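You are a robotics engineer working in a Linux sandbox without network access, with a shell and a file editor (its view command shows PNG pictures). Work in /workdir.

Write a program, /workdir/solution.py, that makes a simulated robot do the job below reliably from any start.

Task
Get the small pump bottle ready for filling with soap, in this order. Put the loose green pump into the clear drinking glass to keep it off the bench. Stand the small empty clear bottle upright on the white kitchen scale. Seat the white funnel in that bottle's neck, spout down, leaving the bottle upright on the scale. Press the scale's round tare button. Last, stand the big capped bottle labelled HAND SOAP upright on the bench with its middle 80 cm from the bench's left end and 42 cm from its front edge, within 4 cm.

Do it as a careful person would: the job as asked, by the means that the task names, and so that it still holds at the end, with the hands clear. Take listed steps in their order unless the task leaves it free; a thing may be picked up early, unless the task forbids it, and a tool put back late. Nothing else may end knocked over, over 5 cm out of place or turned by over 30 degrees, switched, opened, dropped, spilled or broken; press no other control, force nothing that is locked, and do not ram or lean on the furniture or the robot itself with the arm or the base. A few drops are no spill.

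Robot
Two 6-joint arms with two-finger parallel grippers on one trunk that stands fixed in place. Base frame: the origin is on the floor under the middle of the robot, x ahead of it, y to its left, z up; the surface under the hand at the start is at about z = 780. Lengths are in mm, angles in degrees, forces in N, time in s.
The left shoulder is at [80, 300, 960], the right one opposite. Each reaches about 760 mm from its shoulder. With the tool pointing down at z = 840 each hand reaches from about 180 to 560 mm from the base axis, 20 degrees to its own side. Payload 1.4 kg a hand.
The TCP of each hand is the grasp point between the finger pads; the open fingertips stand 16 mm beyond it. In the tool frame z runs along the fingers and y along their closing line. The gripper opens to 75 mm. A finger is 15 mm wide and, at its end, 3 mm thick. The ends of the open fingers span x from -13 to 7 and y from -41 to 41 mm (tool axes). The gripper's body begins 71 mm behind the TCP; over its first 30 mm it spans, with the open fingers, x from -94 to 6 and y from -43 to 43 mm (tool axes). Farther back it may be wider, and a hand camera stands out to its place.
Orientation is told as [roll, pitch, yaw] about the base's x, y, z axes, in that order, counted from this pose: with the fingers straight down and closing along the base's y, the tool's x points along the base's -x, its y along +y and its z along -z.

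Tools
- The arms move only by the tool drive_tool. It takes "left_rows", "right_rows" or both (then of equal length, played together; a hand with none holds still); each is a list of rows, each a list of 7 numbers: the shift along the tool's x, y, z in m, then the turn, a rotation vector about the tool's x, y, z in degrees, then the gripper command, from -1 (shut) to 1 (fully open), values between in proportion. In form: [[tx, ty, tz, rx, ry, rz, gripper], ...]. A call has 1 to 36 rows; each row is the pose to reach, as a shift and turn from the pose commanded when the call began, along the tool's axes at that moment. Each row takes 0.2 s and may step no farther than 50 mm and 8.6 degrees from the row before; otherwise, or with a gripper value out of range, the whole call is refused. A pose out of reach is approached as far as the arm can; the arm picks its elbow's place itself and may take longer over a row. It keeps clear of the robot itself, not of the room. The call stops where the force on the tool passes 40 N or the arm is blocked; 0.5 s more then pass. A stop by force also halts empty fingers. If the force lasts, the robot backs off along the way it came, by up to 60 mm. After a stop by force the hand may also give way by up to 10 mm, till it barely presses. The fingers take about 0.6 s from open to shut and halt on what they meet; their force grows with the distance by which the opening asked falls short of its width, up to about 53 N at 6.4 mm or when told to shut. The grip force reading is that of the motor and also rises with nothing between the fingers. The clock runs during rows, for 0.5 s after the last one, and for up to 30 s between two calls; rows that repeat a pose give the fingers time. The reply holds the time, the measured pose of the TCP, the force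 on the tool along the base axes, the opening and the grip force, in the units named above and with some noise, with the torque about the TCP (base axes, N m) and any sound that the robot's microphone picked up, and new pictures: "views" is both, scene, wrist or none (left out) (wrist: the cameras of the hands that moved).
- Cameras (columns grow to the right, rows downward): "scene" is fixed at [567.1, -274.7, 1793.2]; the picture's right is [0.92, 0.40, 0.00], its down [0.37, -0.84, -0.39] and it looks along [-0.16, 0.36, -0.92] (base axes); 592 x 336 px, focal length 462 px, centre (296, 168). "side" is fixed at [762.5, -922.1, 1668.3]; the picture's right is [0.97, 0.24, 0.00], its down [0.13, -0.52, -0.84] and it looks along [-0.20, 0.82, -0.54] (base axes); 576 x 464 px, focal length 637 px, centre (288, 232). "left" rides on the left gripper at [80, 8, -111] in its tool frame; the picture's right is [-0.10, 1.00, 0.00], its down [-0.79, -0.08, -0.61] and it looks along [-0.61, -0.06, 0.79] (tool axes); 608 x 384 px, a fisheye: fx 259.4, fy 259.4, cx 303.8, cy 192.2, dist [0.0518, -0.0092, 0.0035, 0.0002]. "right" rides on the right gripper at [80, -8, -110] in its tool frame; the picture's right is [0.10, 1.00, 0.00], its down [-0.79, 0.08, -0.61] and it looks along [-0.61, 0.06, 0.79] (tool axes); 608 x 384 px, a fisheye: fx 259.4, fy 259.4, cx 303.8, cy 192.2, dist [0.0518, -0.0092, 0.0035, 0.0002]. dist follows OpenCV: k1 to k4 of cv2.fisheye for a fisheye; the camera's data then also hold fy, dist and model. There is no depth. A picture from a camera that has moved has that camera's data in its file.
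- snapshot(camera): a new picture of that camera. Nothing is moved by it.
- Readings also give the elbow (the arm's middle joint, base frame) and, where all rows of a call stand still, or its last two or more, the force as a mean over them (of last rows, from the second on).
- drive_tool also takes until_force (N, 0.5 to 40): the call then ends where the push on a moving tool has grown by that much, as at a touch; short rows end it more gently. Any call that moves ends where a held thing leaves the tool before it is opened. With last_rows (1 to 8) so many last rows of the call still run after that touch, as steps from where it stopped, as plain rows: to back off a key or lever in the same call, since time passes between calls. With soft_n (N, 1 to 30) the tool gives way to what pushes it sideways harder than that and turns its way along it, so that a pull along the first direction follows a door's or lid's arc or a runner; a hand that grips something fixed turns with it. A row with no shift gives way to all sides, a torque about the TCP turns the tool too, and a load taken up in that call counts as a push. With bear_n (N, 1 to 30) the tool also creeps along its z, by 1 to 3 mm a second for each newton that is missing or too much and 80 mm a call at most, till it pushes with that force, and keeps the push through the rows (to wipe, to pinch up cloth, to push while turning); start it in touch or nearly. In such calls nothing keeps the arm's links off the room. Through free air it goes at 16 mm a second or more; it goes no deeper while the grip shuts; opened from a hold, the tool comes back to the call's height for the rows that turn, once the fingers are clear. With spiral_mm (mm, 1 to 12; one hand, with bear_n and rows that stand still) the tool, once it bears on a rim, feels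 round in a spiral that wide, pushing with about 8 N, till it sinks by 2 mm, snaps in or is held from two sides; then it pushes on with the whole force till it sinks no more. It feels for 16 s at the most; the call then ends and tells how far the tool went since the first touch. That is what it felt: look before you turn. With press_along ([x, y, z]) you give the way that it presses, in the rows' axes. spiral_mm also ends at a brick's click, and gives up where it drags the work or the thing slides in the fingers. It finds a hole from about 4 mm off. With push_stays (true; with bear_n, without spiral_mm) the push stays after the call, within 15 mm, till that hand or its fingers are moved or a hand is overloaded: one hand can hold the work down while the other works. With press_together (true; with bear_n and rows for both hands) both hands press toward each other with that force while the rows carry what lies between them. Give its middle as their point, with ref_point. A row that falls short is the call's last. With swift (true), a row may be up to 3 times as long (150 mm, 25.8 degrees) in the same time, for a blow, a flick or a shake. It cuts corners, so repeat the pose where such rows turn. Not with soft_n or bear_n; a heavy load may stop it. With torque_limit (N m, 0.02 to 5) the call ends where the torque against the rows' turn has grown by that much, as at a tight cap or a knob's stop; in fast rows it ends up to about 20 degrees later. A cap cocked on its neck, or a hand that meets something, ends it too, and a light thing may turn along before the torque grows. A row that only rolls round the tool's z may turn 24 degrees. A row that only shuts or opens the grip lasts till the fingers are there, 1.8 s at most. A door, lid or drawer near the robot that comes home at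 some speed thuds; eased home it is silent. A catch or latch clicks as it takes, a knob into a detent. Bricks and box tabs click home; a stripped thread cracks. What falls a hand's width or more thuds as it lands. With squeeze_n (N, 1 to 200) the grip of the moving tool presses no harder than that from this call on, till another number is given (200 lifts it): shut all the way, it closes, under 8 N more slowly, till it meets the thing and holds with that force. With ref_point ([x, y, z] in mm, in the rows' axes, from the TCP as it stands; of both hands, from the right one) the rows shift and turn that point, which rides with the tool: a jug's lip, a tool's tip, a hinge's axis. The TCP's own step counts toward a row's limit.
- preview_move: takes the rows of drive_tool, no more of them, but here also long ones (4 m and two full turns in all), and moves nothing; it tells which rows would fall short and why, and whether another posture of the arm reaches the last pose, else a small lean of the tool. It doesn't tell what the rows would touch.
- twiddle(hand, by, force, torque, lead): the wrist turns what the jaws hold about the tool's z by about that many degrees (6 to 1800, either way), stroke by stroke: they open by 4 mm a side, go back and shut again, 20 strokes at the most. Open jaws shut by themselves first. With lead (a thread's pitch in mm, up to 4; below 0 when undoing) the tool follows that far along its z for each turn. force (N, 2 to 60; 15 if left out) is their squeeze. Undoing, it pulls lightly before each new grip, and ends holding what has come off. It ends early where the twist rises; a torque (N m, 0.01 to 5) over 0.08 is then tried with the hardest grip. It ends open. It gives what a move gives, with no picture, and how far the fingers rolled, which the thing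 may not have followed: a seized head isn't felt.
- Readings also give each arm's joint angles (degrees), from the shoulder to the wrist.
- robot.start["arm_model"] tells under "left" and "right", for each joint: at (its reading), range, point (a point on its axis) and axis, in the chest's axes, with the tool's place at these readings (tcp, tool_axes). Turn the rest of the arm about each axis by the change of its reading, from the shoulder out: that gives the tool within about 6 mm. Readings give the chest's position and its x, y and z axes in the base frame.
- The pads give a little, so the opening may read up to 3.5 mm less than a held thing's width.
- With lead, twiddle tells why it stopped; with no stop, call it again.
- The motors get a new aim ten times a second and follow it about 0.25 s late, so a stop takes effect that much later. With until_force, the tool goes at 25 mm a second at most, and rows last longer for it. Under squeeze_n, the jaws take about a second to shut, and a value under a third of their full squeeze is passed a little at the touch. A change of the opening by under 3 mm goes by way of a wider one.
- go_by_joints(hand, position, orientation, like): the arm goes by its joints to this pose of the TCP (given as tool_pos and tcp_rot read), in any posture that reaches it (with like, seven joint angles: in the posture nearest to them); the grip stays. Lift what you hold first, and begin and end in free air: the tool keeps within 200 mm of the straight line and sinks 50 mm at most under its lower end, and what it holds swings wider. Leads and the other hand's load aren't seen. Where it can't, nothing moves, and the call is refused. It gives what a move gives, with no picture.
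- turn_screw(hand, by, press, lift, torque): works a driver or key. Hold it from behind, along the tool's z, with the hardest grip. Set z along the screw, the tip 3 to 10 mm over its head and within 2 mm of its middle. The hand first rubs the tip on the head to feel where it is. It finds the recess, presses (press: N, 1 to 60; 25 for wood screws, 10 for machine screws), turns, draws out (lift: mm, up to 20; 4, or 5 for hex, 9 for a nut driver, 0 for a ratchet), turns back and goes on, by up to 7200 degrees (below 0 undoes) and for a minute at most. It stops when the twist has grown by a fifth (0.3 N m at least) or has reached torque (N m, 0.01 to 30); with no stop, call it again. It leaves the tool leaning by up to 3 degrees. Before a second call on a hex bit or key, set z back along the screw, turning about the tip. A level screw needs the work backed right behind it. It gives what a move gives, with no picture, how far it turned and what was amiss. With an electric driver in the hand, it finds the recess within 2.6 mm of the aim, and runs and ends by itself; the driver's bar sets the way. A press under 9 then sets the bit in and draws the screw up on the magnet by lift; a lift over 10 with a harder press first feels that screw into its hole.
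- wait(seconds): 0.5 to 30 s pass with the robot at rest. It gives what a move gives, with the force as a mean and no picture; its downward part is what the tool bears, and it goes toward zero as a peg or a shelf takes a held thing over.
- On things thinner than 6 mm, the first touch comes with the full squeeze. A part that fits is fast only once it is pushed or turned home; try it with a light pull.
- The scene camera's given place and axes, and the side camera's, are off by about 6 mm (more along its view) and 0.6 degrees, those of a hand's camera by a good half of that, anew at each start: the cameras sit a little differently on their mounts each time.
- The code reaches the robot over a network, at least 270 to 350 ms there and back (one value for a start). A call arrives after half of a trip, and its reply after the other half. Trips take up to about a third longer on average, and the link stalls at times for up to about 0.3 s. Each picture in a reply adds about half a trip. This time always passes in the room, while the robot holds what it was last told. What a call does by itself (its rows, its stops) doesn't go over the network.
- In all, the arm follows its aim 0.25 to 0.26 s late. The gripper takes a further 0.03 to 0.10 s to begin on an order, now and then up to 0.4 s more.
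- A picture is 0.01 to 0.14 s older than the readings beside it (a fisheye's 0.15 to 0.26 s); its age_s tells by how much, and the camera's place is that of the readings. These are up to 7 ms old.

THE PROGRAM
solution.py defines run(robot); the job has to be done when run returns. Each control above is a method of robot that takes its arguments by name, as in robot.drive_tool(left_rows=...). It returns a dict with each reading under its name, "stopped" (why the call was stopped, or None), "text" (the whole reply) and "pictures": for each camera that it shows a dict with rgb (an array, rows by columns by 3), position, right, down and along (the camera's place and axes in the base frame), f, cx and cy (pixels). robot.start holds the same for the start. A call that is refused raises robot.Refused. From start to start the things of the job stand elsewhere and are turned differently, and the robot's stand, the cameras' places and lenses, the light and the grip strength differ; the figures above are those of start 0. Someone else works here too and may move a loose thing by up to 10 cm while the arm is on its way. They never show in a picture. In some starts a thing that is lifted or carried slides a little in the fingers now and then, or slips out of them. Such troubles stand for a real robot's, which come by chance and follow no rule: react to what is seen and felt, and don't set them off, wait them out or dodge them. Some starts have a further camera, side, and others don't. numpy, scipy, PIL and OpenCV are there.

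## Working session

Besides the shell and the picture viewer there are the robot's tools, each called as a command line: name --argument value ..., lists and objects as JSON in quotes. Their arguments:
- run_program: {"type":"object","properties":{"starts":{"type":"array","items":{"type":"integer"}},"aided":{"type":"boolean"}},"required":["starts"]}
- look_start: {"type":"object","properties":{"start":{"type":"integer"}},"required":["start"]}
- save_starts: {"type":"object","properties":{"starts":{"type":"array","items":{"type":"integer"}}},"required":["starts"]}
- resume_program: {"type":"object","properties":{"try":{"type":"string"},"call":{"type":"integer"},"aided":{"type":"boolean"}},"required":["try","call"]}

Start 0 reads:
time_s: 0.0
left_tool_pos: [397.0, 297.5, 884.6]
left_tcp_rot: [-0.4, -0.1, -0.6]
left_wrist_force: [-0.7, 0.3, -0.9]
left_moment: [-0.01, 0.02, -0.03]
left_width: 75.1
left_grasp_force: 0.0
left_joint angles: [0.3, 26.7, 0.0, 93.4, 59.8, 89.6, -0.3]
left_elbow: [197.9, 299.1, 1196.0]
right_tool_pos: [396.3, -303.0, 884.1]
right_tcp_rot: [-0.3, 0.1, -0.1]
right_wrist_force: [0.2, -1.0, -0.9]
right_moment: [-0.05, 0.01, 0.02]
right_width: 75.1
right_grasp_force: 0.0
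right_joint angles: [-0.3, 26.7, 0.0, 93.4, 60.0, 90.3, -0.2]
right_elbow: [199.1, -301.1, 1195.9]
chest position: [-0.0, -0.1, 959.9]
chest axes: [[1.0, 0.0, 0.0], [0.0, 1.0, 0.0], [0.0, 0.0, 1.0]]
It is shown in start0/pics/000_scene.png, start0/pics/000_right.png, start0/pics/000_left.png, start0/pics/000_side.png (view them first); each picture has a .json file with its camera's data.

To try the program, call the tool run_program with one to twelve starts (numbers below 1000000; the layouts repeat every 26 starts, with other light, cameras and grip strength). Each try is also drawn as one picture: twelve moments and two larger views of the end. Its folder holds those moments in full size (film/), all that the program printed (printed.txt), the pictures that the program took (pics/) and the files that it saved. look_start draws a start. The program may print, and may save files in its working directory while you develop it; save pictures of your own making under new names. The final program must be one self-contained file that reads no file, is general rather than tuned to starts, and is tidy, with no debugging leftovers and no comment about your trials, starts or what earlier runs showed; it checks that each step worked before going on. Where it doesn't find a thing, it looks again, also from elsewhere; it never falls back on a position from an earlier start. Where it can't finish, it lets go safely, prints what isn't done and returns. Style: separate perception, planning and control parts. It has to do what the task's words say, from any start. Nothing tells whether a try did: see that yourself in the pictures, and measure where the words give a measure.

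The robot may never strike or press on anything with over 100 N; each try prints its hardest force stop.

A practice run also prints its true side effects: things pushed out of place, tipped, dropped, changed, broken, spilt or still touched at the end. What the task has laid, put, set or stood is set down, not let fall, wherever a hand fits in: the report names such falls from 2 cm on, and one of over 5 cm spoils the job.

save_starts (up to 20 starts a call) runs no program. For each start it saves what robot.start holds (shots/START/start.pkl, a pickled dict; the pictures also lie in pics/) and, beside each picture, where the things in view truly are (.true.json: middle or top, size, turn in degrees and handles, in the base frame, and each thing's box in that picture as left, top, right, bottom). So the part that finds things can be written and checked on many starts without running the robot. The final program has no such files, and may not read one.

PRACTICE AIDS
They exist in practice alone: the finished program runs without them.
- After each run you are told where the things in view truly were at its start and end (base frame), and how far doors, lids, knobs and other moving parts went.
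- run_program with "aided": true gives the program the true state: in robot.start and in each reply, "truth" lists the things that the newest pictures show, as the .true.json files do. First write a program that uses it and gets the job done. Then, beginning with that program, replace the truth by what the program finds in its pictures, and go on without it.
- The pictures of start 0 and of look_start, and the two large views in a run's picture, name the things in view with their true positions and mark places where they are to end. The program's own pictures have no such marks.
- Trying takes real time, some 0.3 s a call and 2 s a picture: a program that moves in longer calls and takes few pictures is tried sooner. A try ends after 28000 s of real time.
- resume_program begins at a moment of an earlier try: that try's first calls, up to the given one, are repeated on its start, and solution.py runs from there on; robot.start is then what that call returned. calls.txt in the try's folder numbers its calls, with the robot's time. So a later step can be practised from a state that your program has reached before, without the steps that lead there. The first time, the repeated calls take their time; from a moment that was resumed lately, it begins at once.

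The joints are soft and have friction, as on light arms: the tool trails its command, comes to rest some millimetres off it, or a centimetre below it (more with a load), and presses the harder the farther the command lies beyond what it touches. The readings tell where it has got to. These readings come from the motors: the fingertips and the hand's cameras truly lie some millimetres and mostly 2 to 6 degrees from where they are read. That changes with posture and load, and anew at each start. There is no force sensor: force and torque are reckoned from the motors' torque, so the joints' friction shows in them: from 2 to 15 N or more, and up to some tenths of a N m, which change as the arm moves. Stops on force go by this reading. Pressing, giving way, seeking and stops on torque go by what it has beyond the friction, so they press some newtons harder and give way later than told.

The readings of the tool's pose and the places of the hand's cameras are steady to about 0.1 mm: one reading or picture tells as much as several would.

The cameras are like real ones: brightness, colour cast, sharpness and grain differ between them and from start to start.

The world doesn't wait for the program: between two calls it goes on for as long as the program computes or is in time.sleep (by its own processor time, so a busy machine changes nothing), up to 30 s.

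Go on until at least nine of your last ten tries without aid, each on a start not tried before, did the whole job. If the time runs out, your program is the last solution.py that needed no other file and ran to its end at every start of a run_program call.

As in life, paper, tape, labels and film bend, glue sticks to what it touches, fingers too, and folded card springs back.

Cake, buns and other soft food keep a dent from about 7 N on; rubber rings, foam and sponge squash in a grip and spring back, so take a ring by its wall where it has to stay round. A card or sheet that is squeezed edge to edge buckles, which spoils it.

```bash
cd /workdir; ls -laR . | head -60; for f in start0/pics/*.json; do echo $f; cat $f; echo; done; nproc; free -g; python3 -c "import cv2, scipy, numpy; print(cv2.__version__, scipy.__version__, numpy.__version__)"; pip list 2>/dev/null
```

```text
.:
total 16
drwxr-xr-x  4 agent agent 4096 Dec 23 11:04 .
drwxr-xr-x 22 root  root  4096 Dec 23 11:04 ..
drwxr-xr-x  2 agent agent 4096 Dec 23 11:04 pics
drwxr-xr-x  3 agent agent 4096 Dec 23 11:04 start0

./pics:
total 8
drwxr-xr-x 2 agent agent 4096 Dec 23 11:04 .
drwxr-xr-x 4 agent agent 4096 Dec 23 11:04 ..

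./start0:
total 12
drwxr-xr-x 3 agent agent 4096 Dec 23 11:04 .
drwxr-xr-x 4 agent agent 4096 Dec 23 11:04 ..
drwxr-xr-x 2 agent agent 4096 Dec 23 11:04 pics

./start0/pics:
total 1356
drwxr-xr-x 2 agent agent   4096 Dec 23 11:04 .
drwxr-xr-x 3 agent agent   4096 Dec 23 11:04 ..
-rw-r--r-- 1 agent agent    273 Jan  1  1970 000_left.json
-rw-r--r-- 1 agent agent 332780 Jan  1  1970 000_left.png
-rw-r--r-- 1 agent agent    270 Jan  1  1970 000_right.json
-rw-r--r-- 1 agent agent 298547 Jan  1  1970 000_right.png
-rw-r--r-- 1 agent agent    196 Jan  1  1970 000_scene.json
-rw-r--r-- 1 agent agent 329614 Jan  1  1970 000_scene.png
-rw-r--r-- 1 agent agent    196 Jan  1  1970 000_side.json
-rw-r--r-- 1 agent agent 393508 Jan  1  1970 000_side.png
start0/pics/000_left.json
{"position": [317.5, 307.6, 993.2], "right": [0.1077, 0.9942, -0.0068], "down": [0.7855, -0.0809, 0.6137], "along": [0.6095, -0.0715, -0.7896], "f": 259.4, "cx": 303.8, "cy": 192.2, "fy": 259.4, "dist": [0.0518, -0.0092, 0.0035, 0.0002], "model": "fisheye", "age_s": 0.181}
start0/pics/000_right.json
{"position": [316.7, -309.1, 994.8], "right": [-0.0961, 0.9953, -0.005], "down": [0.789, 0.0793, 0.6093], "along": [0.6068, 0.0546, -0.793], "f": 259.4, "cx": 303.8, "cy": 192.2, "fy": 259.4, "dist": [0.0518, -0.0092, 0.0035, 0.0002], "model": "fisheye", "age_s": 0.176}
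start0/pics/000_scene.json
{"position": [567.1, -274.7, 1793.2], "right": [0.9177, 0.3974, 0.0], "down": [0.3656, -0.8444, -0.3916], "along": [-0.1556, 0.3594, -0.9201], "f": 461.6, "cx": 296.0, "cy": 168.0, "age_s": 0.089}
start0/pics/000_side.json
{"position": [762.5, -922.1, 1668.3], "right": [0.9707, 0.2404, 0.0], "down": [0.1287, -0.5195, -0.8447], "along": [-0.2031, 0.8199, -0.5352], "f": 637.4, "cx": 288.0, "cy": 232.0, "age_s": 0.098}
2
               total        used        free      shared  buff/cache   available
Mem:               3           0           3           0           0           3
Swap:              0           0           0
4.12.0 1.16.1 2.3.5
```

View /workdir/start0/pics/000_scene.png

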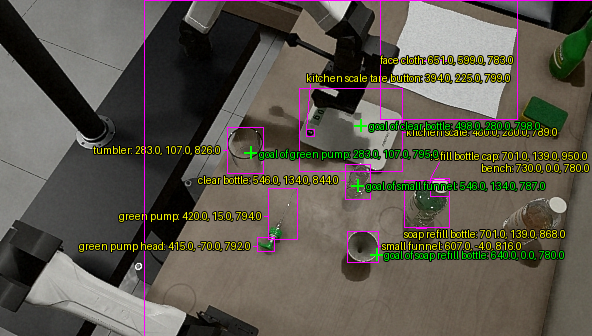

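View /workdir/start0/pics/000_side.png

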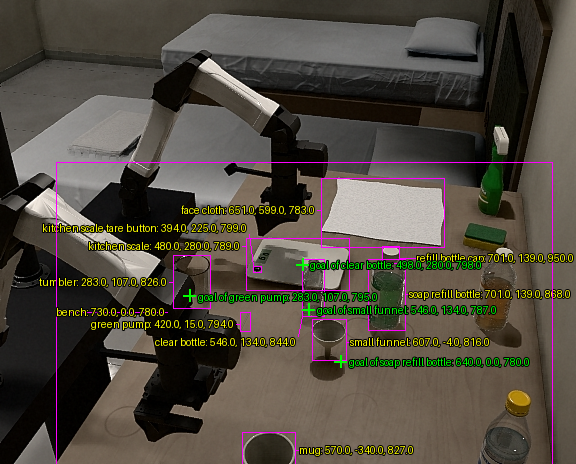

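View /workdir/start0/pics/000_left.png

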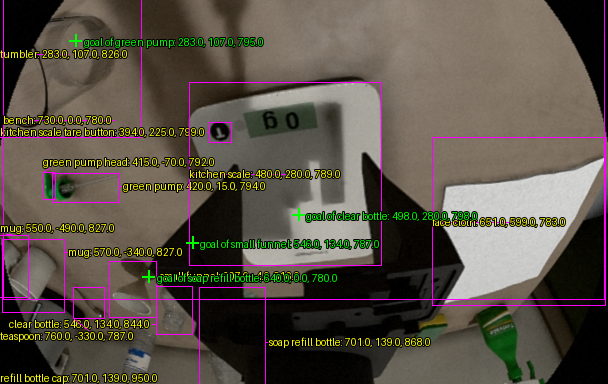

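View /workdir/start0/pics/000_right.png

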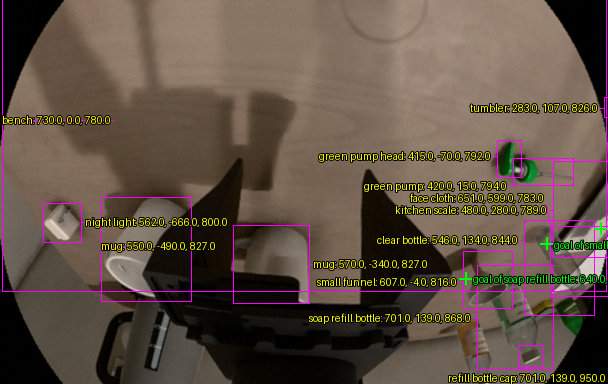

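save_starts --starts '[0,1,2,3,4,5,6,7,8,9,10,11,12,13,14,15,16,17,18,19]'

```text
shots/0: start.pkl, pics/000_scene.true.json, pics/000_right.true.json, pics/000_left.true.json, pics/000_side.true.json
shots/1: start.pkl, pics/000_scene.true.json, pics/000_right.true.json, pics/000_left.true.json, pics/000_side.true.json
shots/2: start.pkl, pics/000_scene.true.json, pics/000_right.true.json, pics/000_left.true.json, pics/000_side.true.json
shots/3: start.pkl, pics/000_scene.true.json, pics/000_right.true.json, pics/000_left.true.json, pics/000_side.true.json
shots/4: start.pkl, pics/000_scene.true.json, pics/000_right.true.json, pics/000_left.true.json, pics/000_side.true.json
shots/5: start.pkl, pics/000_scene.true.json, pics/000_right.true.json, pics/000_left.true.json, pics/000_side.true.json
shots/6: start.pkl, pics/000_scene.true.json, pics/000_right.true.json, pics/000_left.true.json, pics/000_side.true.json
shots/7: start.pkl, pics/000_scene.true.json, pics/000_right.true.json, pics/000_left.true.json, pics/000_side.true.json
shots/8: start.pkl, pics/000_scene.true.json, pics/000_right.true.json, pics/000_left.true.json, pics/000_side.true.json
shots/9: start.pkl, pics/000_scene.true.json, pics/000_right.true.json, pics/000_left.true.json, pics/000_side.true.json
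shots/10: start.pkl, pics/000_scene.true.json, pics/000_right.true.json, pics/000_left.true.json, pics/000_side.true.json
shots/11: start.pkl, pics/000_scene.true.json, pics/000_right.true.json, pics/000_left.true.json, pics/000_side.true.json
shots/12: start.pkl, pics/000_scene.true.json, pics/000_right.true.json, pics/000_left.true.json, pics/000_side.true.json
shots/13: start.pkl, pics/000_scene.true.json, pics/000_right.true.json, pics/000_left.true.json, pics/000_side.true.json
shots/14: start.pkl, pics/000_scene.true.json, pics/000_right.true.json, pics/000_left.true.json, pics/000_side.true.json
shots/15: start.pkl, pics/000_scene.true.json, pics/000_right.true.json, pics/000_left.true.json, pics/000_side.true.json
shots/16: start.pkl, pics/000_scene.true.json, pics/000_right.true.json, pics/000_left.true.json, pics/000_side.true.json
shots/17: start.pkl, pics/000_scene.true.json, pics/000_right.true.json, pics/000_left.true.json, pics/000_side.true.json
shots/18: start.pkl, pics/000_scene.true.json, pics/000_right.true.json, pics/000_left.true.json, pics/000_side.true.json
shots/19: start.pkl, pics/000_scene.true.json, pics/000_right.true.json, pics/000_left.true.json, pics/000_side.true.json
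```

```bash
cd /workdir; mkdir -p dev view; cat > dev/common.py <<'E'
import pickle, json, glob, os, numpy as np, cv2
def load(s):
    st=pickle.load(open(f'/workdir/shots/{s}/start.pkl','rb'))
    tr={}
    for f in sorted(glob.glob(f'/workdir/shots/{s}/pics/*.true.json')):
        for t in json.load(open(f))['things']:
            key=t['name']
            if key in tr and tr[key].get('centre')!=t.get('centre'): key+='2'
            tr[key]=t
    return st,tr
def save(name,rgb,k=1):
    if k!=1: rgb=cv2.resize(rgb,None,fx=k,fy=k,interpolation=cv2.INTER_CUBIC)
    cv2.imwrite('/workdir/view/'+name,rgb[...,::-1])
def mosaic(ims,cols):
    h=max(i.shape[0] for i in ims); w=max(i.shape[1] for i in ims)
    rows=(len(ims)+cols-1)//cols
    out=np.zeros((rows*h,cols*w,3),np.uint8)
    for n,i in enumerate(ims):
        r,c=divmod(n,cols); out[r*h:r*h+i.shape[0],c*w:c*w+i.shape[1]]=i
    return out
E
cd dev; python3 -c "
from common import *
for s in range(20):
    st,tr=load(s)
    print(s,list(st['pictures']),st['pictures']['scene']['position'],st['pictures']['scene']['rgb'].shape,st['pictures']['scene']['f'],st['chest position'],st['left_tool_pos'],st['right_tool_pos'])
    for n in ['bench','green pump','green pump head','tumbler','clear bottle','small funnel','kitchen scale','kitchen scale pan','kitchen scale tare button','soap refill bottle']:
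        t=tr.get(n)
        print('    ',n,t and (t.get('centre',t.get('top')),t.get('size'),t.get('yaw')))
    print('    ',[ (k,v.get('centre')) for k,v in tr.items() if not any(w in k for w in ['bench','pump','tumbler','bottle','funnel','scale'])])
"
```

```text
0 ['scene', 'right', 'left', 'side'] [ 567.1 -274.7 1793.2] (336, 592, 3) 461.6 [-0.0, -0.1, 959.9] [397.0, 297.5, 884.6] [396.3, -303.0, 884.1]
     bench ([730.0, 0.0, 780.0], [1540.0, 500.0], -90.0)
     green pump ([420.0, 15.0, 794.0], [29.0, 28.0, 129.0], 0.0)
     green pump head ([415.0, -70.0, 792.0], None, None)
     tumbler ([283.0, 107.0, 826.0], [80.0, 78.0, 92.0], -18.0)
     clear bottle ([546.0, 134.0, 844.0], [49.0, 38.0, 128.0], 62.0)
     small funnel ([607.0, -4.0, 816.0], [65.0, 63.0, 72.0], -61.0)
     kitchen scale ([480.0, 280.0, 789.0], [170.0, 220.0, 18.0], -90.0)
     kitchen scale pan ([498.0, 280.0, 798.0], [146.0, 140.0], -90.0)
     kitchen scale tare button ([394.0, 225.0, 799.0], None, None)
     soap refill bottle ([701.0, 139.0, 868.0], [68.0, 68.0, 176.0], -89.0)
     [('mug', [570.0, -340.0, 827.0]), ('mug2', [550.0, -490.0, 827.0]), ('teaspoon', [760.0, -330.0, 787.0]), ('face cloth', [651.0, 599.0, 783.0]), ('night light', [562.0, -666.0, 800.0])]
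1 ['scene', 'right', 'left', 'side'] [ 535.   -90.7 1849.6] (336, 592, 3) 403.5 [0.0, 0.2, 959.9] [398.5, 298.2, 884.5] [396.9, -302.4, 883.8]
     bench ([830.0, -200.0, 780.0], [1540.0, 500.0], -90.0)
     green pump ([520.0, -185.0, 794.0], [29.0, 28.0, 129.0], 0.0)
     green pump head ([515.0, -270.0, 792.0], None, None)
     tumbler ([398.0, -40.0, 826.0], [80.0, 78.0, 92.0], 173.0)
     clear bottle ([659.0, -69.0, 844.0], [49.0, 38.0, 128.0], 59.0)
     small funnel ([756.0, -225.0, 816.0], [65.0, 63.0, 72.0], -72.0)
     kitchen scale ([580.0, 80.0, 789.0], [170.0, 220.0, 18.0], -90.0)
     kitchen scale pan ([598.0, 80.0, 798.0], [146.0, 140.0], -90.0)
     kitchen scale tare button ([494.0, 25.0, 799.0], None, None)
     soap refill bottle ([791.0, -68.0, 868.0], [68.0, 68.0, 176.0], 119.0)
     [('mug', [670.0, -540.0, 827.0]), ('face cloth', [751.0, 399.0, 783.0])]
2 ['scene', 'right', 'left', 'side'] [ 213.1  -83.2 1813.1] (336, 592, 3) 426.9 [-0.0, 0.1, 959.9] [396.8, 299.5, 886.1] [394.3, -300.0, 885.2]
     bench ([730.0, 0.0, 780.0], [1540.0, 500.0], -90.0)
     green pump ([420.0, 15.0, 794.0], [29.0, 28.0, 129.0], 0.0)
     green pump head ([415.0, -70.0, 792.0], None, None)
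     tumbler ([303.0, 159.0, 826.0], [80.0, 78.0, 92.0], -103.0)
     clear bottle ([532.0, 119.0, 844.0], [49.0, 38.0, 128.0], -146.0)
     small funnel ([618.0, -121.0, 816.0], [65.0, 63.0, 72.0], -138.0)
     kitchen scale ([480.0, 280.0, 789.0], [170.0, 220.0, 18.0], -90.0)
     kitchen scale pan ([498.0, 280.0, 798.0], [146.0, 140.0], -90.0)
     kitchen scale tare button ([394.0, 225.0, 799.0], None, None)
     soap refill bottle ([681.0, 105.0, 868.0], [68.0, 68.0, 176.0], -118.0)
     [('mug', [570.0, -340.0, 827.0]), ('mug2', [550.0, -490.0, 827.0]), ('teaspoon', [760.0, -330.0, 787.0]), ('face cloth', [651.0, 599.0, 783.0]), ('night light', [562.0, -666.0, 800.0])]
3 ['scene', 'right', 'left', 'side'] [ 484.6  -79.8 1798.6] (336, 592, 3) 461.6 [0.0, -0.0, 960.1] [396.7, 300.0, 887.2] [398.5, -299.4, 884.4]
     bench ([780.0, -100.0, 780.0], [1540.0, 500.0], -90.0)
     green pump ([470.0, -85.0, 794.0], [29.0, 28.0, 129.0], 0.0)
     green pump head ([465.0, -170.0, 792.0], None, None)
     tumbler ([340.0, 75.0, 826.0], [80.0, 78.0, 92.0], 145.0)
     clear bottle ([583.0, 17.0, 844.0], [49.0, 38.0, 128.0], 38.0)
     small funnel ([581.0, -218.0, 816.0], [65.0, 63.0, 72.0], 18.0)
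     kitchen scale ([530.0, 180.0, 789.0], [170.0, 220.0, 18.0], -90.0)
     kitchen scale pan ([548.0, 180.0, 798.0], [146.0, 140.0], -90.0)
     kitchen scale tare button ([444.0, 125.0, 799.0], None, None)
     soap refill bottle ([731.0, 14.0, 868.0], [68.0, 68.0, 176.0], 58.0)
     [('mug', [620.0, -440.0, 827.0]), ('mug2', [600.0, -590.0, 827.0]), ('face cloth', [701.0, 499.0, 783.0])]
4 ['scene', 'right', 'left', 'side'] [ 195.1  -82.3 1754.1] (336, 592, 3) 381.5 [-0.2, -0.1, 960.0] [397.0, 300.5, 885.7] [396.5, -299.8, 884.5]
     bench ([730.0, -200.0, 780.0], [1540.0, 500.0], -90.0)
     green pump ([420.0, -185.0, 794.0], [29.0, 28.0, 129.0], 0.0)
     green pump head ([415.0, -270.0, 792.0], None, None)
     tumbler ([317.0, -100.0, 826.0], [80.0, 78.0, 92.0], 98.0)
     clear bottle ([565.0, -63.0, 844.0], [49.0, 38.0, 128.0], -125.0)
     small funnel ([571.0, -225.0, 816.0], [65.0, 63.0, 72.0], 84.0)
     kitchen scale ([480.0, 80.0, 789.0], [170.0, 220.0, 18.0], -90.0)
     kitchen scale pan ([498.0, 80.0, 798.0], [146.0, 140.0], -90.0)
     kitchen scale tare button ([394.0, 25.0, 799.0], None, None)
     soap refill bottle ([714.0, -79.0, 868.0], [68.0, 68.0, 176.0], -130.0)
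     [('face cloth', [651.0, 399.0, 783.0]), ('mug', [570.0, -540.0, 827.0]), ('mug2', [550.0, -690.0, 827.0])]
5 ['scene', 'right', 'left', 'side'] [ 337.   -16.6 1785.6] (336, 592, 3) 337.0 [-0.1, -0.1, 960.2] [398.2, 297.3, 885.0] [398.3, -302.5, 884.2]
     bench ([680.0, -150.0, 780.0], [1540.0, 500.0], -90.0)
     green pump ([370.0, -135.0, 794.0], [29.0, 28.0, 129.0], 0.0)
     green pump head ([365.0, -220.0, 792.0], None, None)
     tumbler ([278.0, -124.0, 826.0], [80.0, 78.0, 92.0], -25.0)
     clear bottle ([486.0, -36.0, 844.0], [49.0, 38.0, 128.0], 128.0)
     small funnel ([496.0, -133.0, 816.0], [65.0, 63.0, 72.0], 36.0)
     kitchen scale ([430.0, 130.0, 789.0], [170.0, 220.0, 18.0], -90.0)
     kitchen scale pan ([448.0, 130.0, 798.0], [146.0, 140.0], -90.0)
     kitchen scale tare button ([344.0, 75.0, 799.0], None, None)
     soap refill bottle ([667.0, -42.0, 868.0], [68.0, 68.0, 176.0], -15.0)
     [('mug', [520.0, -490.0, 827.0]), ('face cloth', [601.0, 449.0, 783.0]), ('mug2', [500.0, -640.0, 827.0]), ('teaspoon', [710.0, -480.0, 787.0])]
6 ['scene', 'right', 'left', 'side'] [ 280.6  -51.6 1798. ] (336, 592, 3) 406.5 [0.0, 0.0, 960.0] [396.8, 297.2, 885.3] [397.5, -300.6, 884.4]
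     bench ([780.0, -200.0, 780.0], [1540.0, 500.0], -90.0)
     green pump ([470.0, -185.0, 794.0], [29.0, 28.0, 129.0], 0.0)
     green pump head ([465.0, -270.0, 792.0], None, None)
     tumbler ([374.0, -152.0, 826.0], [80.0, 78.0, 92.0], 149.0)
     clear bottle ([592.0, -66.0, 844.0], [49.0, 38.0, 128.0], 113.0)
     small funnel ([653.0, -219.0, 816.0], [65.0, 63.0, 72.0], -130.0)
     kitchen scale ([530.0, 80.0, 789.0], [170.0, 220.0, 18.0], -90.0)
     kitchen scale pan ([548.0, 80.0, 798.0], [146.0, 140.0], -90.0)
     kitchen scale tare button ([444.0, 25.0, 799.0], None, None)
     soap refill bottle ([733.0, -63.0, 868.0], [68.0, 68.0, 176.0], -78.0)
     [('mug', [620.0, -540.0, 827.0]), ('face cloth', [701.0, 399.0, 783.0]), ('mug2', [600.0, -690.0, 827.0])]
7 ['scene', 'right', 'left', 'side'] [ 655.4   -9.  1847.1] (336, 592, 3) 429.3 [-0.0, -0.0, 960.0] [396.8, 300.3, 885.6] [398.2, -299.5, 884.5]
     bench ([780.0, -150.0, 780.0], [1540.0, 500.0], -90.0)
     green pump ([470.0, -135.0, 794.0], [29.0, 28.0, 129.0], 0.0)
     green pump head ([465.0, -220.0, 792.0], None, None)
     tumbler ([378.0, -98.0, 826.0], [80.0, 78.0, 92.0], 38.0)
     clear bottle ([589.0, -25.0, 844.0], [49.0, 38.0, 128.0], -169.0)
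     small funnel ([662.0, -267.0, 816.0], [65.0, 63.0, 72.0], 143.0)
     kitchen scale ([530.0, 130.0, 789.0], [170.0, 220.0, 18.0], -90.0)
     kitchen scale pan ([548.0, 130.0, 798.0], [146.0, 140.0], -90.0)
     kitchen scale tare button ([444.0, 75.0, 799.0], None, None)
     soap refill bottle ([762.0, -11.0, 868.0], [68.0, 68.0, 176.0], 110.0)
     [('mug', [620.0, -490.0, 827.0]), ('face cloth', [701.0, 449.0, 783.0]), ('mug2', [600.0, -640.0, 827.0])]
8 ['scene', 'right', 'left', 'side'] [ 666.1 -297.4 1787.9] (336, 592, 3) 423.7 [0.3, -0.0, 960.0] [394.0, 300.7, 888.1] [397.4, -300.3, 884.6]
     bench ([830.0, -150.0, 780.0], [1540.0, 500.0], -90.0)
     green pump ([520.0, -135.0, 794.0], [29.0, 28.0, 129.0], 0.0)
     green pump head ([515.0, -220.0, 792.0], None, None)
     tumbler ([400.0, -87.0, 826.0], [80.0, 78.0, 92.0], 53.0)
     clear bottle ([659.0, -27.0, 844.0], [49.0, 38.0, 128.0], 68.0)
     small funnel ([717.0, -238.0, 816.0], [65.0, 63.0, 72.0], 54.0)
     kitchen scale ([580.0, 130.0, 789.0], [170.0, 220.0, 18.0], -90.0)
     kitchen scale pan ([598.0, 130.0, 798.0], [146.0, 140.0], -90.0)
     kitchen scale tare button ([494.0, 75.0, 799.0], None, None)
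     soap refill bottle ([788.0, -32.0, 868.0], [68.0, 68.0, 176.0], 6.0)
     [('mug', [670.0, -490.0, 827.0]), ('face cloth', [751.0, 449.0, 783.0]), ('mug2', [650.0, -640.0, 827.0])]
9 ['scene', 'right', 'left', 'side'] [ 213.1   90.1 1841.4] (336, 592, 3) 443.3 [0.1, -0.2, 960.0] [399.2, 303.0, 886.1] [396.6, -302.6, 884.5]
     bench ([730.0, -200.0, 780.0], [1540.0, 500.0], -90.0)
     green pump ([420.0, -185.0, 794.0], [29.0, 28.0, 129.0], 0.0)
     green pump head ([415.0, -270.0, 792.0], None, None)
     tumbler ([318.0, -143.0, 826.0], [80.0, 78.0, 92.0], 124.0)
     clear bottle ([547.0, -65.0, 844.0], [49.0, 38.0, 128.0], 134.0)
     small funnel ([657.0, -269.0, 816.0], [65.0, 63.0, 72.0], 78.0)
     kitchen scale ([480.0, 80.0, 789.0], [170.0, 220.0, 18.0], -90.0)
     kitchen scale pan ([498.0, 80.0, 798.0], [146.0, 140.0], -90.0)
     kitchen scale tare button ([394.0, 25.0, 799.0], None, None)
     soap refill bottle ([697.0, -62.0, 868.0], [68.0, 68.0, 176.0], 74.0)
     [('face cloth', [651.0, 399.0, 783.0]), ('mug', [570.0, -540.0, 827.0]), ('mug2', [550.0, -690.0, 827.0])]
10 ['scene', 'right', 'left', 'side'] [ 657.1 -192.6 2310.6] (336, 592, 3) 461.6 [0.1, 0.0, 960.1] [398.1, 301.9, 884.9] [395.7, -300.6, 874.3]
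     bench ([481.0, -622.0, 780.0], [1540.0, 500.0], -135.0)
     green pump ([272.0, -393.0, 794.0], [29.0, 28.0, 129.0], -45.0)
     green pump head ([209.0, -449.0, 792.0], None, None)
     tumbler ([240.0, -214.0, 826.0], [80.0, 78.0, 92.0], -102.0)
     clear bottle ([453.0, -417.0, 844.0], [49.0, 38.0, 128.0], -109.0)
     small funnel ([272.0, -540.0, 816.0], [65.0, 63.0, 72.0], 121.0)
     kitchen scale ([502.0, -247.0, 789.0], [170.0, 220.0, 18.0], -135.0)
     kitchen scale pan ([515.0, -260.0, 798.0], [146.0, 140.0], -135.0)
     kitchen scale tare button ([402.0, -226.0, 799.0], None, None)
     soap refill bottle ([536.0, -520.0, 868.0], [68.0, 68.0, 176.0], -37.0)
     []
11 ['scene', 'right', 'left', 'side'] [ 808.9  -90.3 1749.8] (336, 592, 3) 380.0 [-0.1, -0.1, 960.3] [396.8, 297.8, 885.3] [397.1, -302.5, 884.7]
     bench ([780.0, -200.0, 780.0], [1540.0, 500.0], -90.0)
     green pump ([470.0, -185.0, 794.0], [29.0, 28.0, 129.0], 0.0)
     green pump head ([465.0, -270.0, 792.0], None, None)
     tumbler ([375.0, -105.0, 826.0], [80.0, 78.0, 92.0], -120.0)
     clear bottle ([585.0, -88.0, 844.0], [49.0, 38.0, 128.0], 82.0)
     small funnel ([666.0, -196.0, 816.0], [65.0, 63.0, 72.0], -145.0)
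     kitchen scale ([530.0, 80.0, 789.0], [170.0, 220.0, 18.0], -90.0)
     kitchen scale pan ([548.0, 80.0, 798.0], [146.0, 140.0], -90.0)
     kitchen scale tare button ([444.0, 25.0, 799.0], None, None)
     soap refill bottle ([747.0, -89.0, 868.0], [68.0, 68.0, 176.0], -30.0)
     [('mug', [620.0, -540.0, 827.0]), ('face cloth', [701.0, 399.0, 783.0]), ('mug2', [600.0, -690.0, 827.0])]
12 ['scene', 'right', 'left', 'side'] [ 769.   121.4 1801.4] (336, 592, 3) 461.6 [-0.0, -0.1, 959.9] [393.3, 300.9, 891.8] [396.4, -300.3, 884.4]
     bench ([830.0, -200.0, 780.0], [1540.0, 500.0], -90.0)
     green pump ([520.0, -185.0, 794.0], [29.0, 28.0, 129.0], 0.0)
     green pump head ([515.0, -270.0, 792.0], None, None)
     tumbler ([436.0, -201.0, 826.0], [80.0, 78.0, 92.0], 59.0)
     clear bottle ([648.0, -61.0, 844.0], [49.0, 38.0, 128.0], -22.0)
     small funnel ([654.0, -290.0, 816.0], [65.0, 63.0, 72.0], -8.0)
     kitchen scale ([580.0, 80.0, 789.0], [170.0, 220.0, 18.0], -90.0)
     kitchen scale pan ([598.0, 80.0, 798.0], [146.0, 140.0], -90.0)
     kitchen scale tare button ([494.0, 25.0, 799.0], None, None)
     soap refill bottle ([781.0, -73.0, 868.0], [68.0, 68.0, 176.0], -51.0)
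     [('mug', [670.0, -540.0, 827.0]), ('face cloth', [751.0, 399.0, 783.0])]
13 ['scene', 'right', 'left', 'side'] [ 310.4    8.  1843.1] (336, 592, 3) 442.4 [-0.2, 0.1, 960.0] [399.7, 302.4, 886.8] [397.7, -300.5, 884.6]
     bench ([780.0, -150.0, 780.0], [1540.0, 500.0], -90.0)
     green pump ([470.0, -135.0, 794.0], [29.0, 28.0, 129.0], 0.0)
     green pump head ([465.0, -220.0, 792.0], None, None)
     tumbler ([340.0, -82.0, 826.0], [80.0, 78.0, 92.0], -37.0)
     clear bottle ([584.0, -18.0, 844.0], [49.0, 38.0, 128.0], 101.0)
     small funnel ([671.0, -251.0, 816.0], [65.0, 63.0, 72.0], -128.0)
     kitchen scale ([530.0, 130.0, 789.0], [170.0, 220.0, 18.0], -90.0)
     kitchen scale pan ([548.0, 130.0, 798.0], [146.0, 140.0], -90.0)
     kitchen scale tare button ([444.0, 75.0, 799.0], None, None)
     soap refill bottle ([735.0, -33.0, 868.0], [68.0, 68.0, 176.0], 12.0)
     [('mug', [620.0, -490.0, 827.0]), ('face cloth', [701.0, 449.0, 783.0]), ('mug2', [600.0, -640.0, 827.0])]
14 ['scene', 'right', 'left', 'side'] [ 275.2  -87.9 1825.6] (336, 592, 3) 408.6 [0.0, 0.0, 960.0] [398.2, 302.4, 886.5] [398.0, -300.1, 885.4]
     bench ([730.0, 0.0, 780.0], [1540.0, 500.0], -90.0)
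     green pump ([420.0, 15.0, 794.0], [29.0, 28.0, 129.0], 0.0)
     green pump head ([415.0, -70.0, 792.0], None, None)
     tumbler ([317.0, 140.0, 826.0], [80.0, 78.0, 92.0], 3.0)
     clear bottle ([550.0, 139.0, 844.0], [49.0, 38.0, 128.0], -157.0)
     small funnel ([629.0, -119.0, 816.0], [65.0, 63.0, 72.0], -54.0)
     kitchen scale ([480.0, 280.0, 789.0], [170.0, 220.0, 18.0], -90.0)
     kitchen scale pan ([498.0, 280.0, 798.0], [146.0, 140.0], -90.0)
     kitchen scale tare button ([394.0, 225.0, 799.0], None, None)
     soap refill bottle ([714.0, 131.0, 868.0], [68.0, 68.0, 176.0], 170.0)
     [('mug', [570.0, -340.0, 827.0]), ('mug2', [550.0, -490.0, 827.0]), ('teaspoon', [760.0, -330.0, 787.0]), ('face cloth', [651.0, 599.0, 783.0]), ('night light', [562.0, -666.0, 800.0])]
15 ['scene', 'right', 'left', 'side'] [ 386.2 -234.6 1811.9] (336, 592, 3) 461.6 [0.1, 0.1, 960.1] [394.2, 299.6, 888.6] [396.8, -303.3, 884.2]
     bench ([730.0, 0.0, 780.0], [1540.0, 500.0], -90.0)
     green pump ([420.0, 15.0, 794.0], [29.0, 28.0, 129.0], 0.0)
     green pump head ([415.0, -70.0, 792.0], None, None)
     tumbler ([340.0, 84.0, 826.0], [80.0, 78.0, 92.0], -66.0)
     clear bottle ([551.0, 105.0, 844.0], [49.0, 38.0, 128.0], -169.0)
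     small funnel ([662.0, 16.0, 816.0], [65.0, 63.0, 72.0], 166.0)
     kitchen scale ([480.0, 280.0, 789.0], [170.0, 220.0, 18.0], -90.0)
     kitchen scale pan ([498.0, 280.0, 798.0], [146.0, 140.0], -90.0)
     kitchen scale tare button ([394.0, 225.0, 799.0], None, None)
     soap refill bottle ([715.0, 112.0, 868.0], [68.0, 68.0, 176.0], -84.0)
     [('mug', [570.0, -340.0, 827.0]), ('mug2', [550.0, -490.0, 827.0]), ('teaspoon', [760.0, -330.0, 787.0]), ('face cloth', [651.0, 599.0, 783.0]), ('night light', [562.0, -666.0, 800.0])]
16 ['scene', 'right', 'left', 'side'] [ 281.7  -69.  1795.8] (336, 592, 3) 433.9 [0.0, -0.1, 960.0] [397.8, 300.3, 885.2] [396.4, -302.7, 884.5]
     bench ([830.0, -200.0, 780.0], [1540.0, 500.0], -90.0)
     green pump ([520.0, -185.0, 794.0], [29.0, 28.0, 129.0], 0.0)
     green pump head ([515.0, -270.0, 792.0], None, None)
     tumbler ([353.0, -118.0, 826.0], [80.0, 78.0, 92.0], 173.0)
     clear bottle ([631.0, -86.0, 844.0], [49.0, 38.0, 128.0], 38.0)
     small funnel ([598.0, -301.0, 816.0], [65.0, 63.0, 72.0], 44.0)
     kitchen scale ([580.0, 80.0, 789.0], [170.0, 220.0, 18.0], -90.0)
     kitchen scale pan ([598.0, 80.0, 798.0], [146.0, 140.0], -90.0)
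     kitchen scale tare button ([494.0, 25.0, 799.0], None, None)
     soap refill bottle ([793.0, -72.0, 868.0], [68.0, 68.0, 176.0], -164.0)
     [('mug', [670.0, -540.0, 827.0]), ('face cloth', [751.0, 399.0, 783.0])]
17 ['scene', 'right', 'left', 'side'] [ 371.2 -146.2 1817. ] (336, 592, 3) 434.4 [0.0, -0.1, 960.1] [397.8, 302.8, 885.9] [397.5, -300.1, 884.5]
     bench ([780.0, -150.0, 780.0], [1540.0, 500.0], -90.0)
     green pump ([470.0, -135.0, 794.0], [29.0, 28.0, 129.0], 0.0)
     green pump head ([465.0, -220.0, 792.0], None, None)
     tumbler ([483.0, -14.0, 826.0], [80.0, 78.0, 92.0], 93.0)
     clear bottle ([593.0, -17.0, 844.0], [49.0, 38.0, 128.0], 95.0)
     small funnel ([602.0, -294.0, 816.0], [65.0, 63.0, 72.0], 165.0)
     kitchen scale ([530.0, 130.0, 789.0], [170.0, 220.0, 18.0], -90.0)
     kitchen scale pan ([548.0, 130.0, 798.0], [146.0, 140.0], -90.0)
     kitchen scale tare button ([444.0, 75.0, 799.0], None, None)
     soap refill bottle ([762.0, -22.0, 868.0], [68.0, 68.0, 176.0], 143.0)
     [('mug', [620.0, -490.0, 827.0]), ('face cloth', [701.0, 449.0, 783.0]), ('mug2', [600.0, -640.0, 827.0])]
18 ['scene', 'right', 'left', 'side'] [ 374.1  152.7 1789. ] (336, 592, 3) 461.6 [0.1, 0.1, 960.0] [398.8, 299.1, 885.1] [398.0, -302.4, 884.5]
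     bench ([730.0, -200.0, 780.0], [1540.0, 500.0], -90.0)
     green pump ([420.0, -185.0, 794.0], [29.0, 28.0, 129.0], 0.0)
     green pump head ([415.0, -270.0, 792.0], None, None)
     tumbler ([300.0, -113.0, 826.0], [80.0, 78.0, 92.0], 75.0)
     clear bottle ([544.0, -66.0, 844.0], [49.0, 38.0, 128.0], -174.0)
     small funnel ([581.0, -211.0, 816.0], [65.0, 63.0, 72.0], 133.0)
     kitchen scale ([480.0, 80.0, 789.0], [170.0, 220.0, 18.0], -90.0)
     kitchen scale pan ([498.0, 80.0, 798.0], [146.0, 140.0], -90.0)
     kitchen scale tare button ([394.0, 25.0, 799.0], None, None)
     soap refill bottle ([698.0, -61.0, 868.0], [68.0, 68.0, 176.0], -76.0)
     [('face cloth', [651.0, 399.0, 783.0]), ('mug', [570.0, -540.0, 827.0]), ('mug2', [550.0, -690.0, 827.0])]
19 ['scene', 'right', 'left', 'side'] [ 577.   100.8 1793.8] (336, 592, 3) 447.0 [-0.3, -0.0, 959.9] [397.6, 299.6, 885.3] [397.1, -299.4, 884.2]
     bench ([780.0, -100.0, 780.0], [1540.0, 500.0], -90.0)
     green pump ([470.0, -85.0, 794.0], [29.0, 28.0, 129.0], 0.0)
     green pump head ([465.0, -170.0, 792.0], None, None)
     tumbler ([465.0, 38.0, 826.0], [80.0, 78.0, 92.0], 98.0)
     clear bottle ([600.0, 3.0, 844.0], [49.0, 38.0, 128.0], 78.0)
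     small funnel ([558.0, -233.0, 816.0], [65.0, 63.0, 72.0], 13.0)
     kitchen scale ([530.0, 180.0, 789.0], [170.0, 220.0, 18.0], -90.0)
     kitchen scale pan ([548.0, 180.0, 798.0], [146.0, 140.0], -90.0)
     kitchen scale tare button ([444.0, 125.0, 799.0], None, None)
     soap refill bottle ([740.0, 10.0, 868.0], [68.0, 68.0, 176.0], -69.0)
     [('mug', [620.0, -440.0, 827.0]), ('mug2', [600.0, -590.0, 827.0]), ('face cloth', [701.0, 499.0, 783.0])]
```

```bash
cd /workdir/dev; python3 -c "
from common import *
ims=[load(s)[0]['pictures']['scene']['rgb'] for s in range(20)]
save('m1.png',mosaic(ims[:9],3)); save('m2.png',mosaic(ims[9:18],3))
st,_=load(0)
save('a.png',st['pictures']['scene']['rgb'][60:320,200:592],4)
save('b.png',st['pictures']['side']['rgb'][200:420,140:540],4)
"
```

```text
(no output)
```

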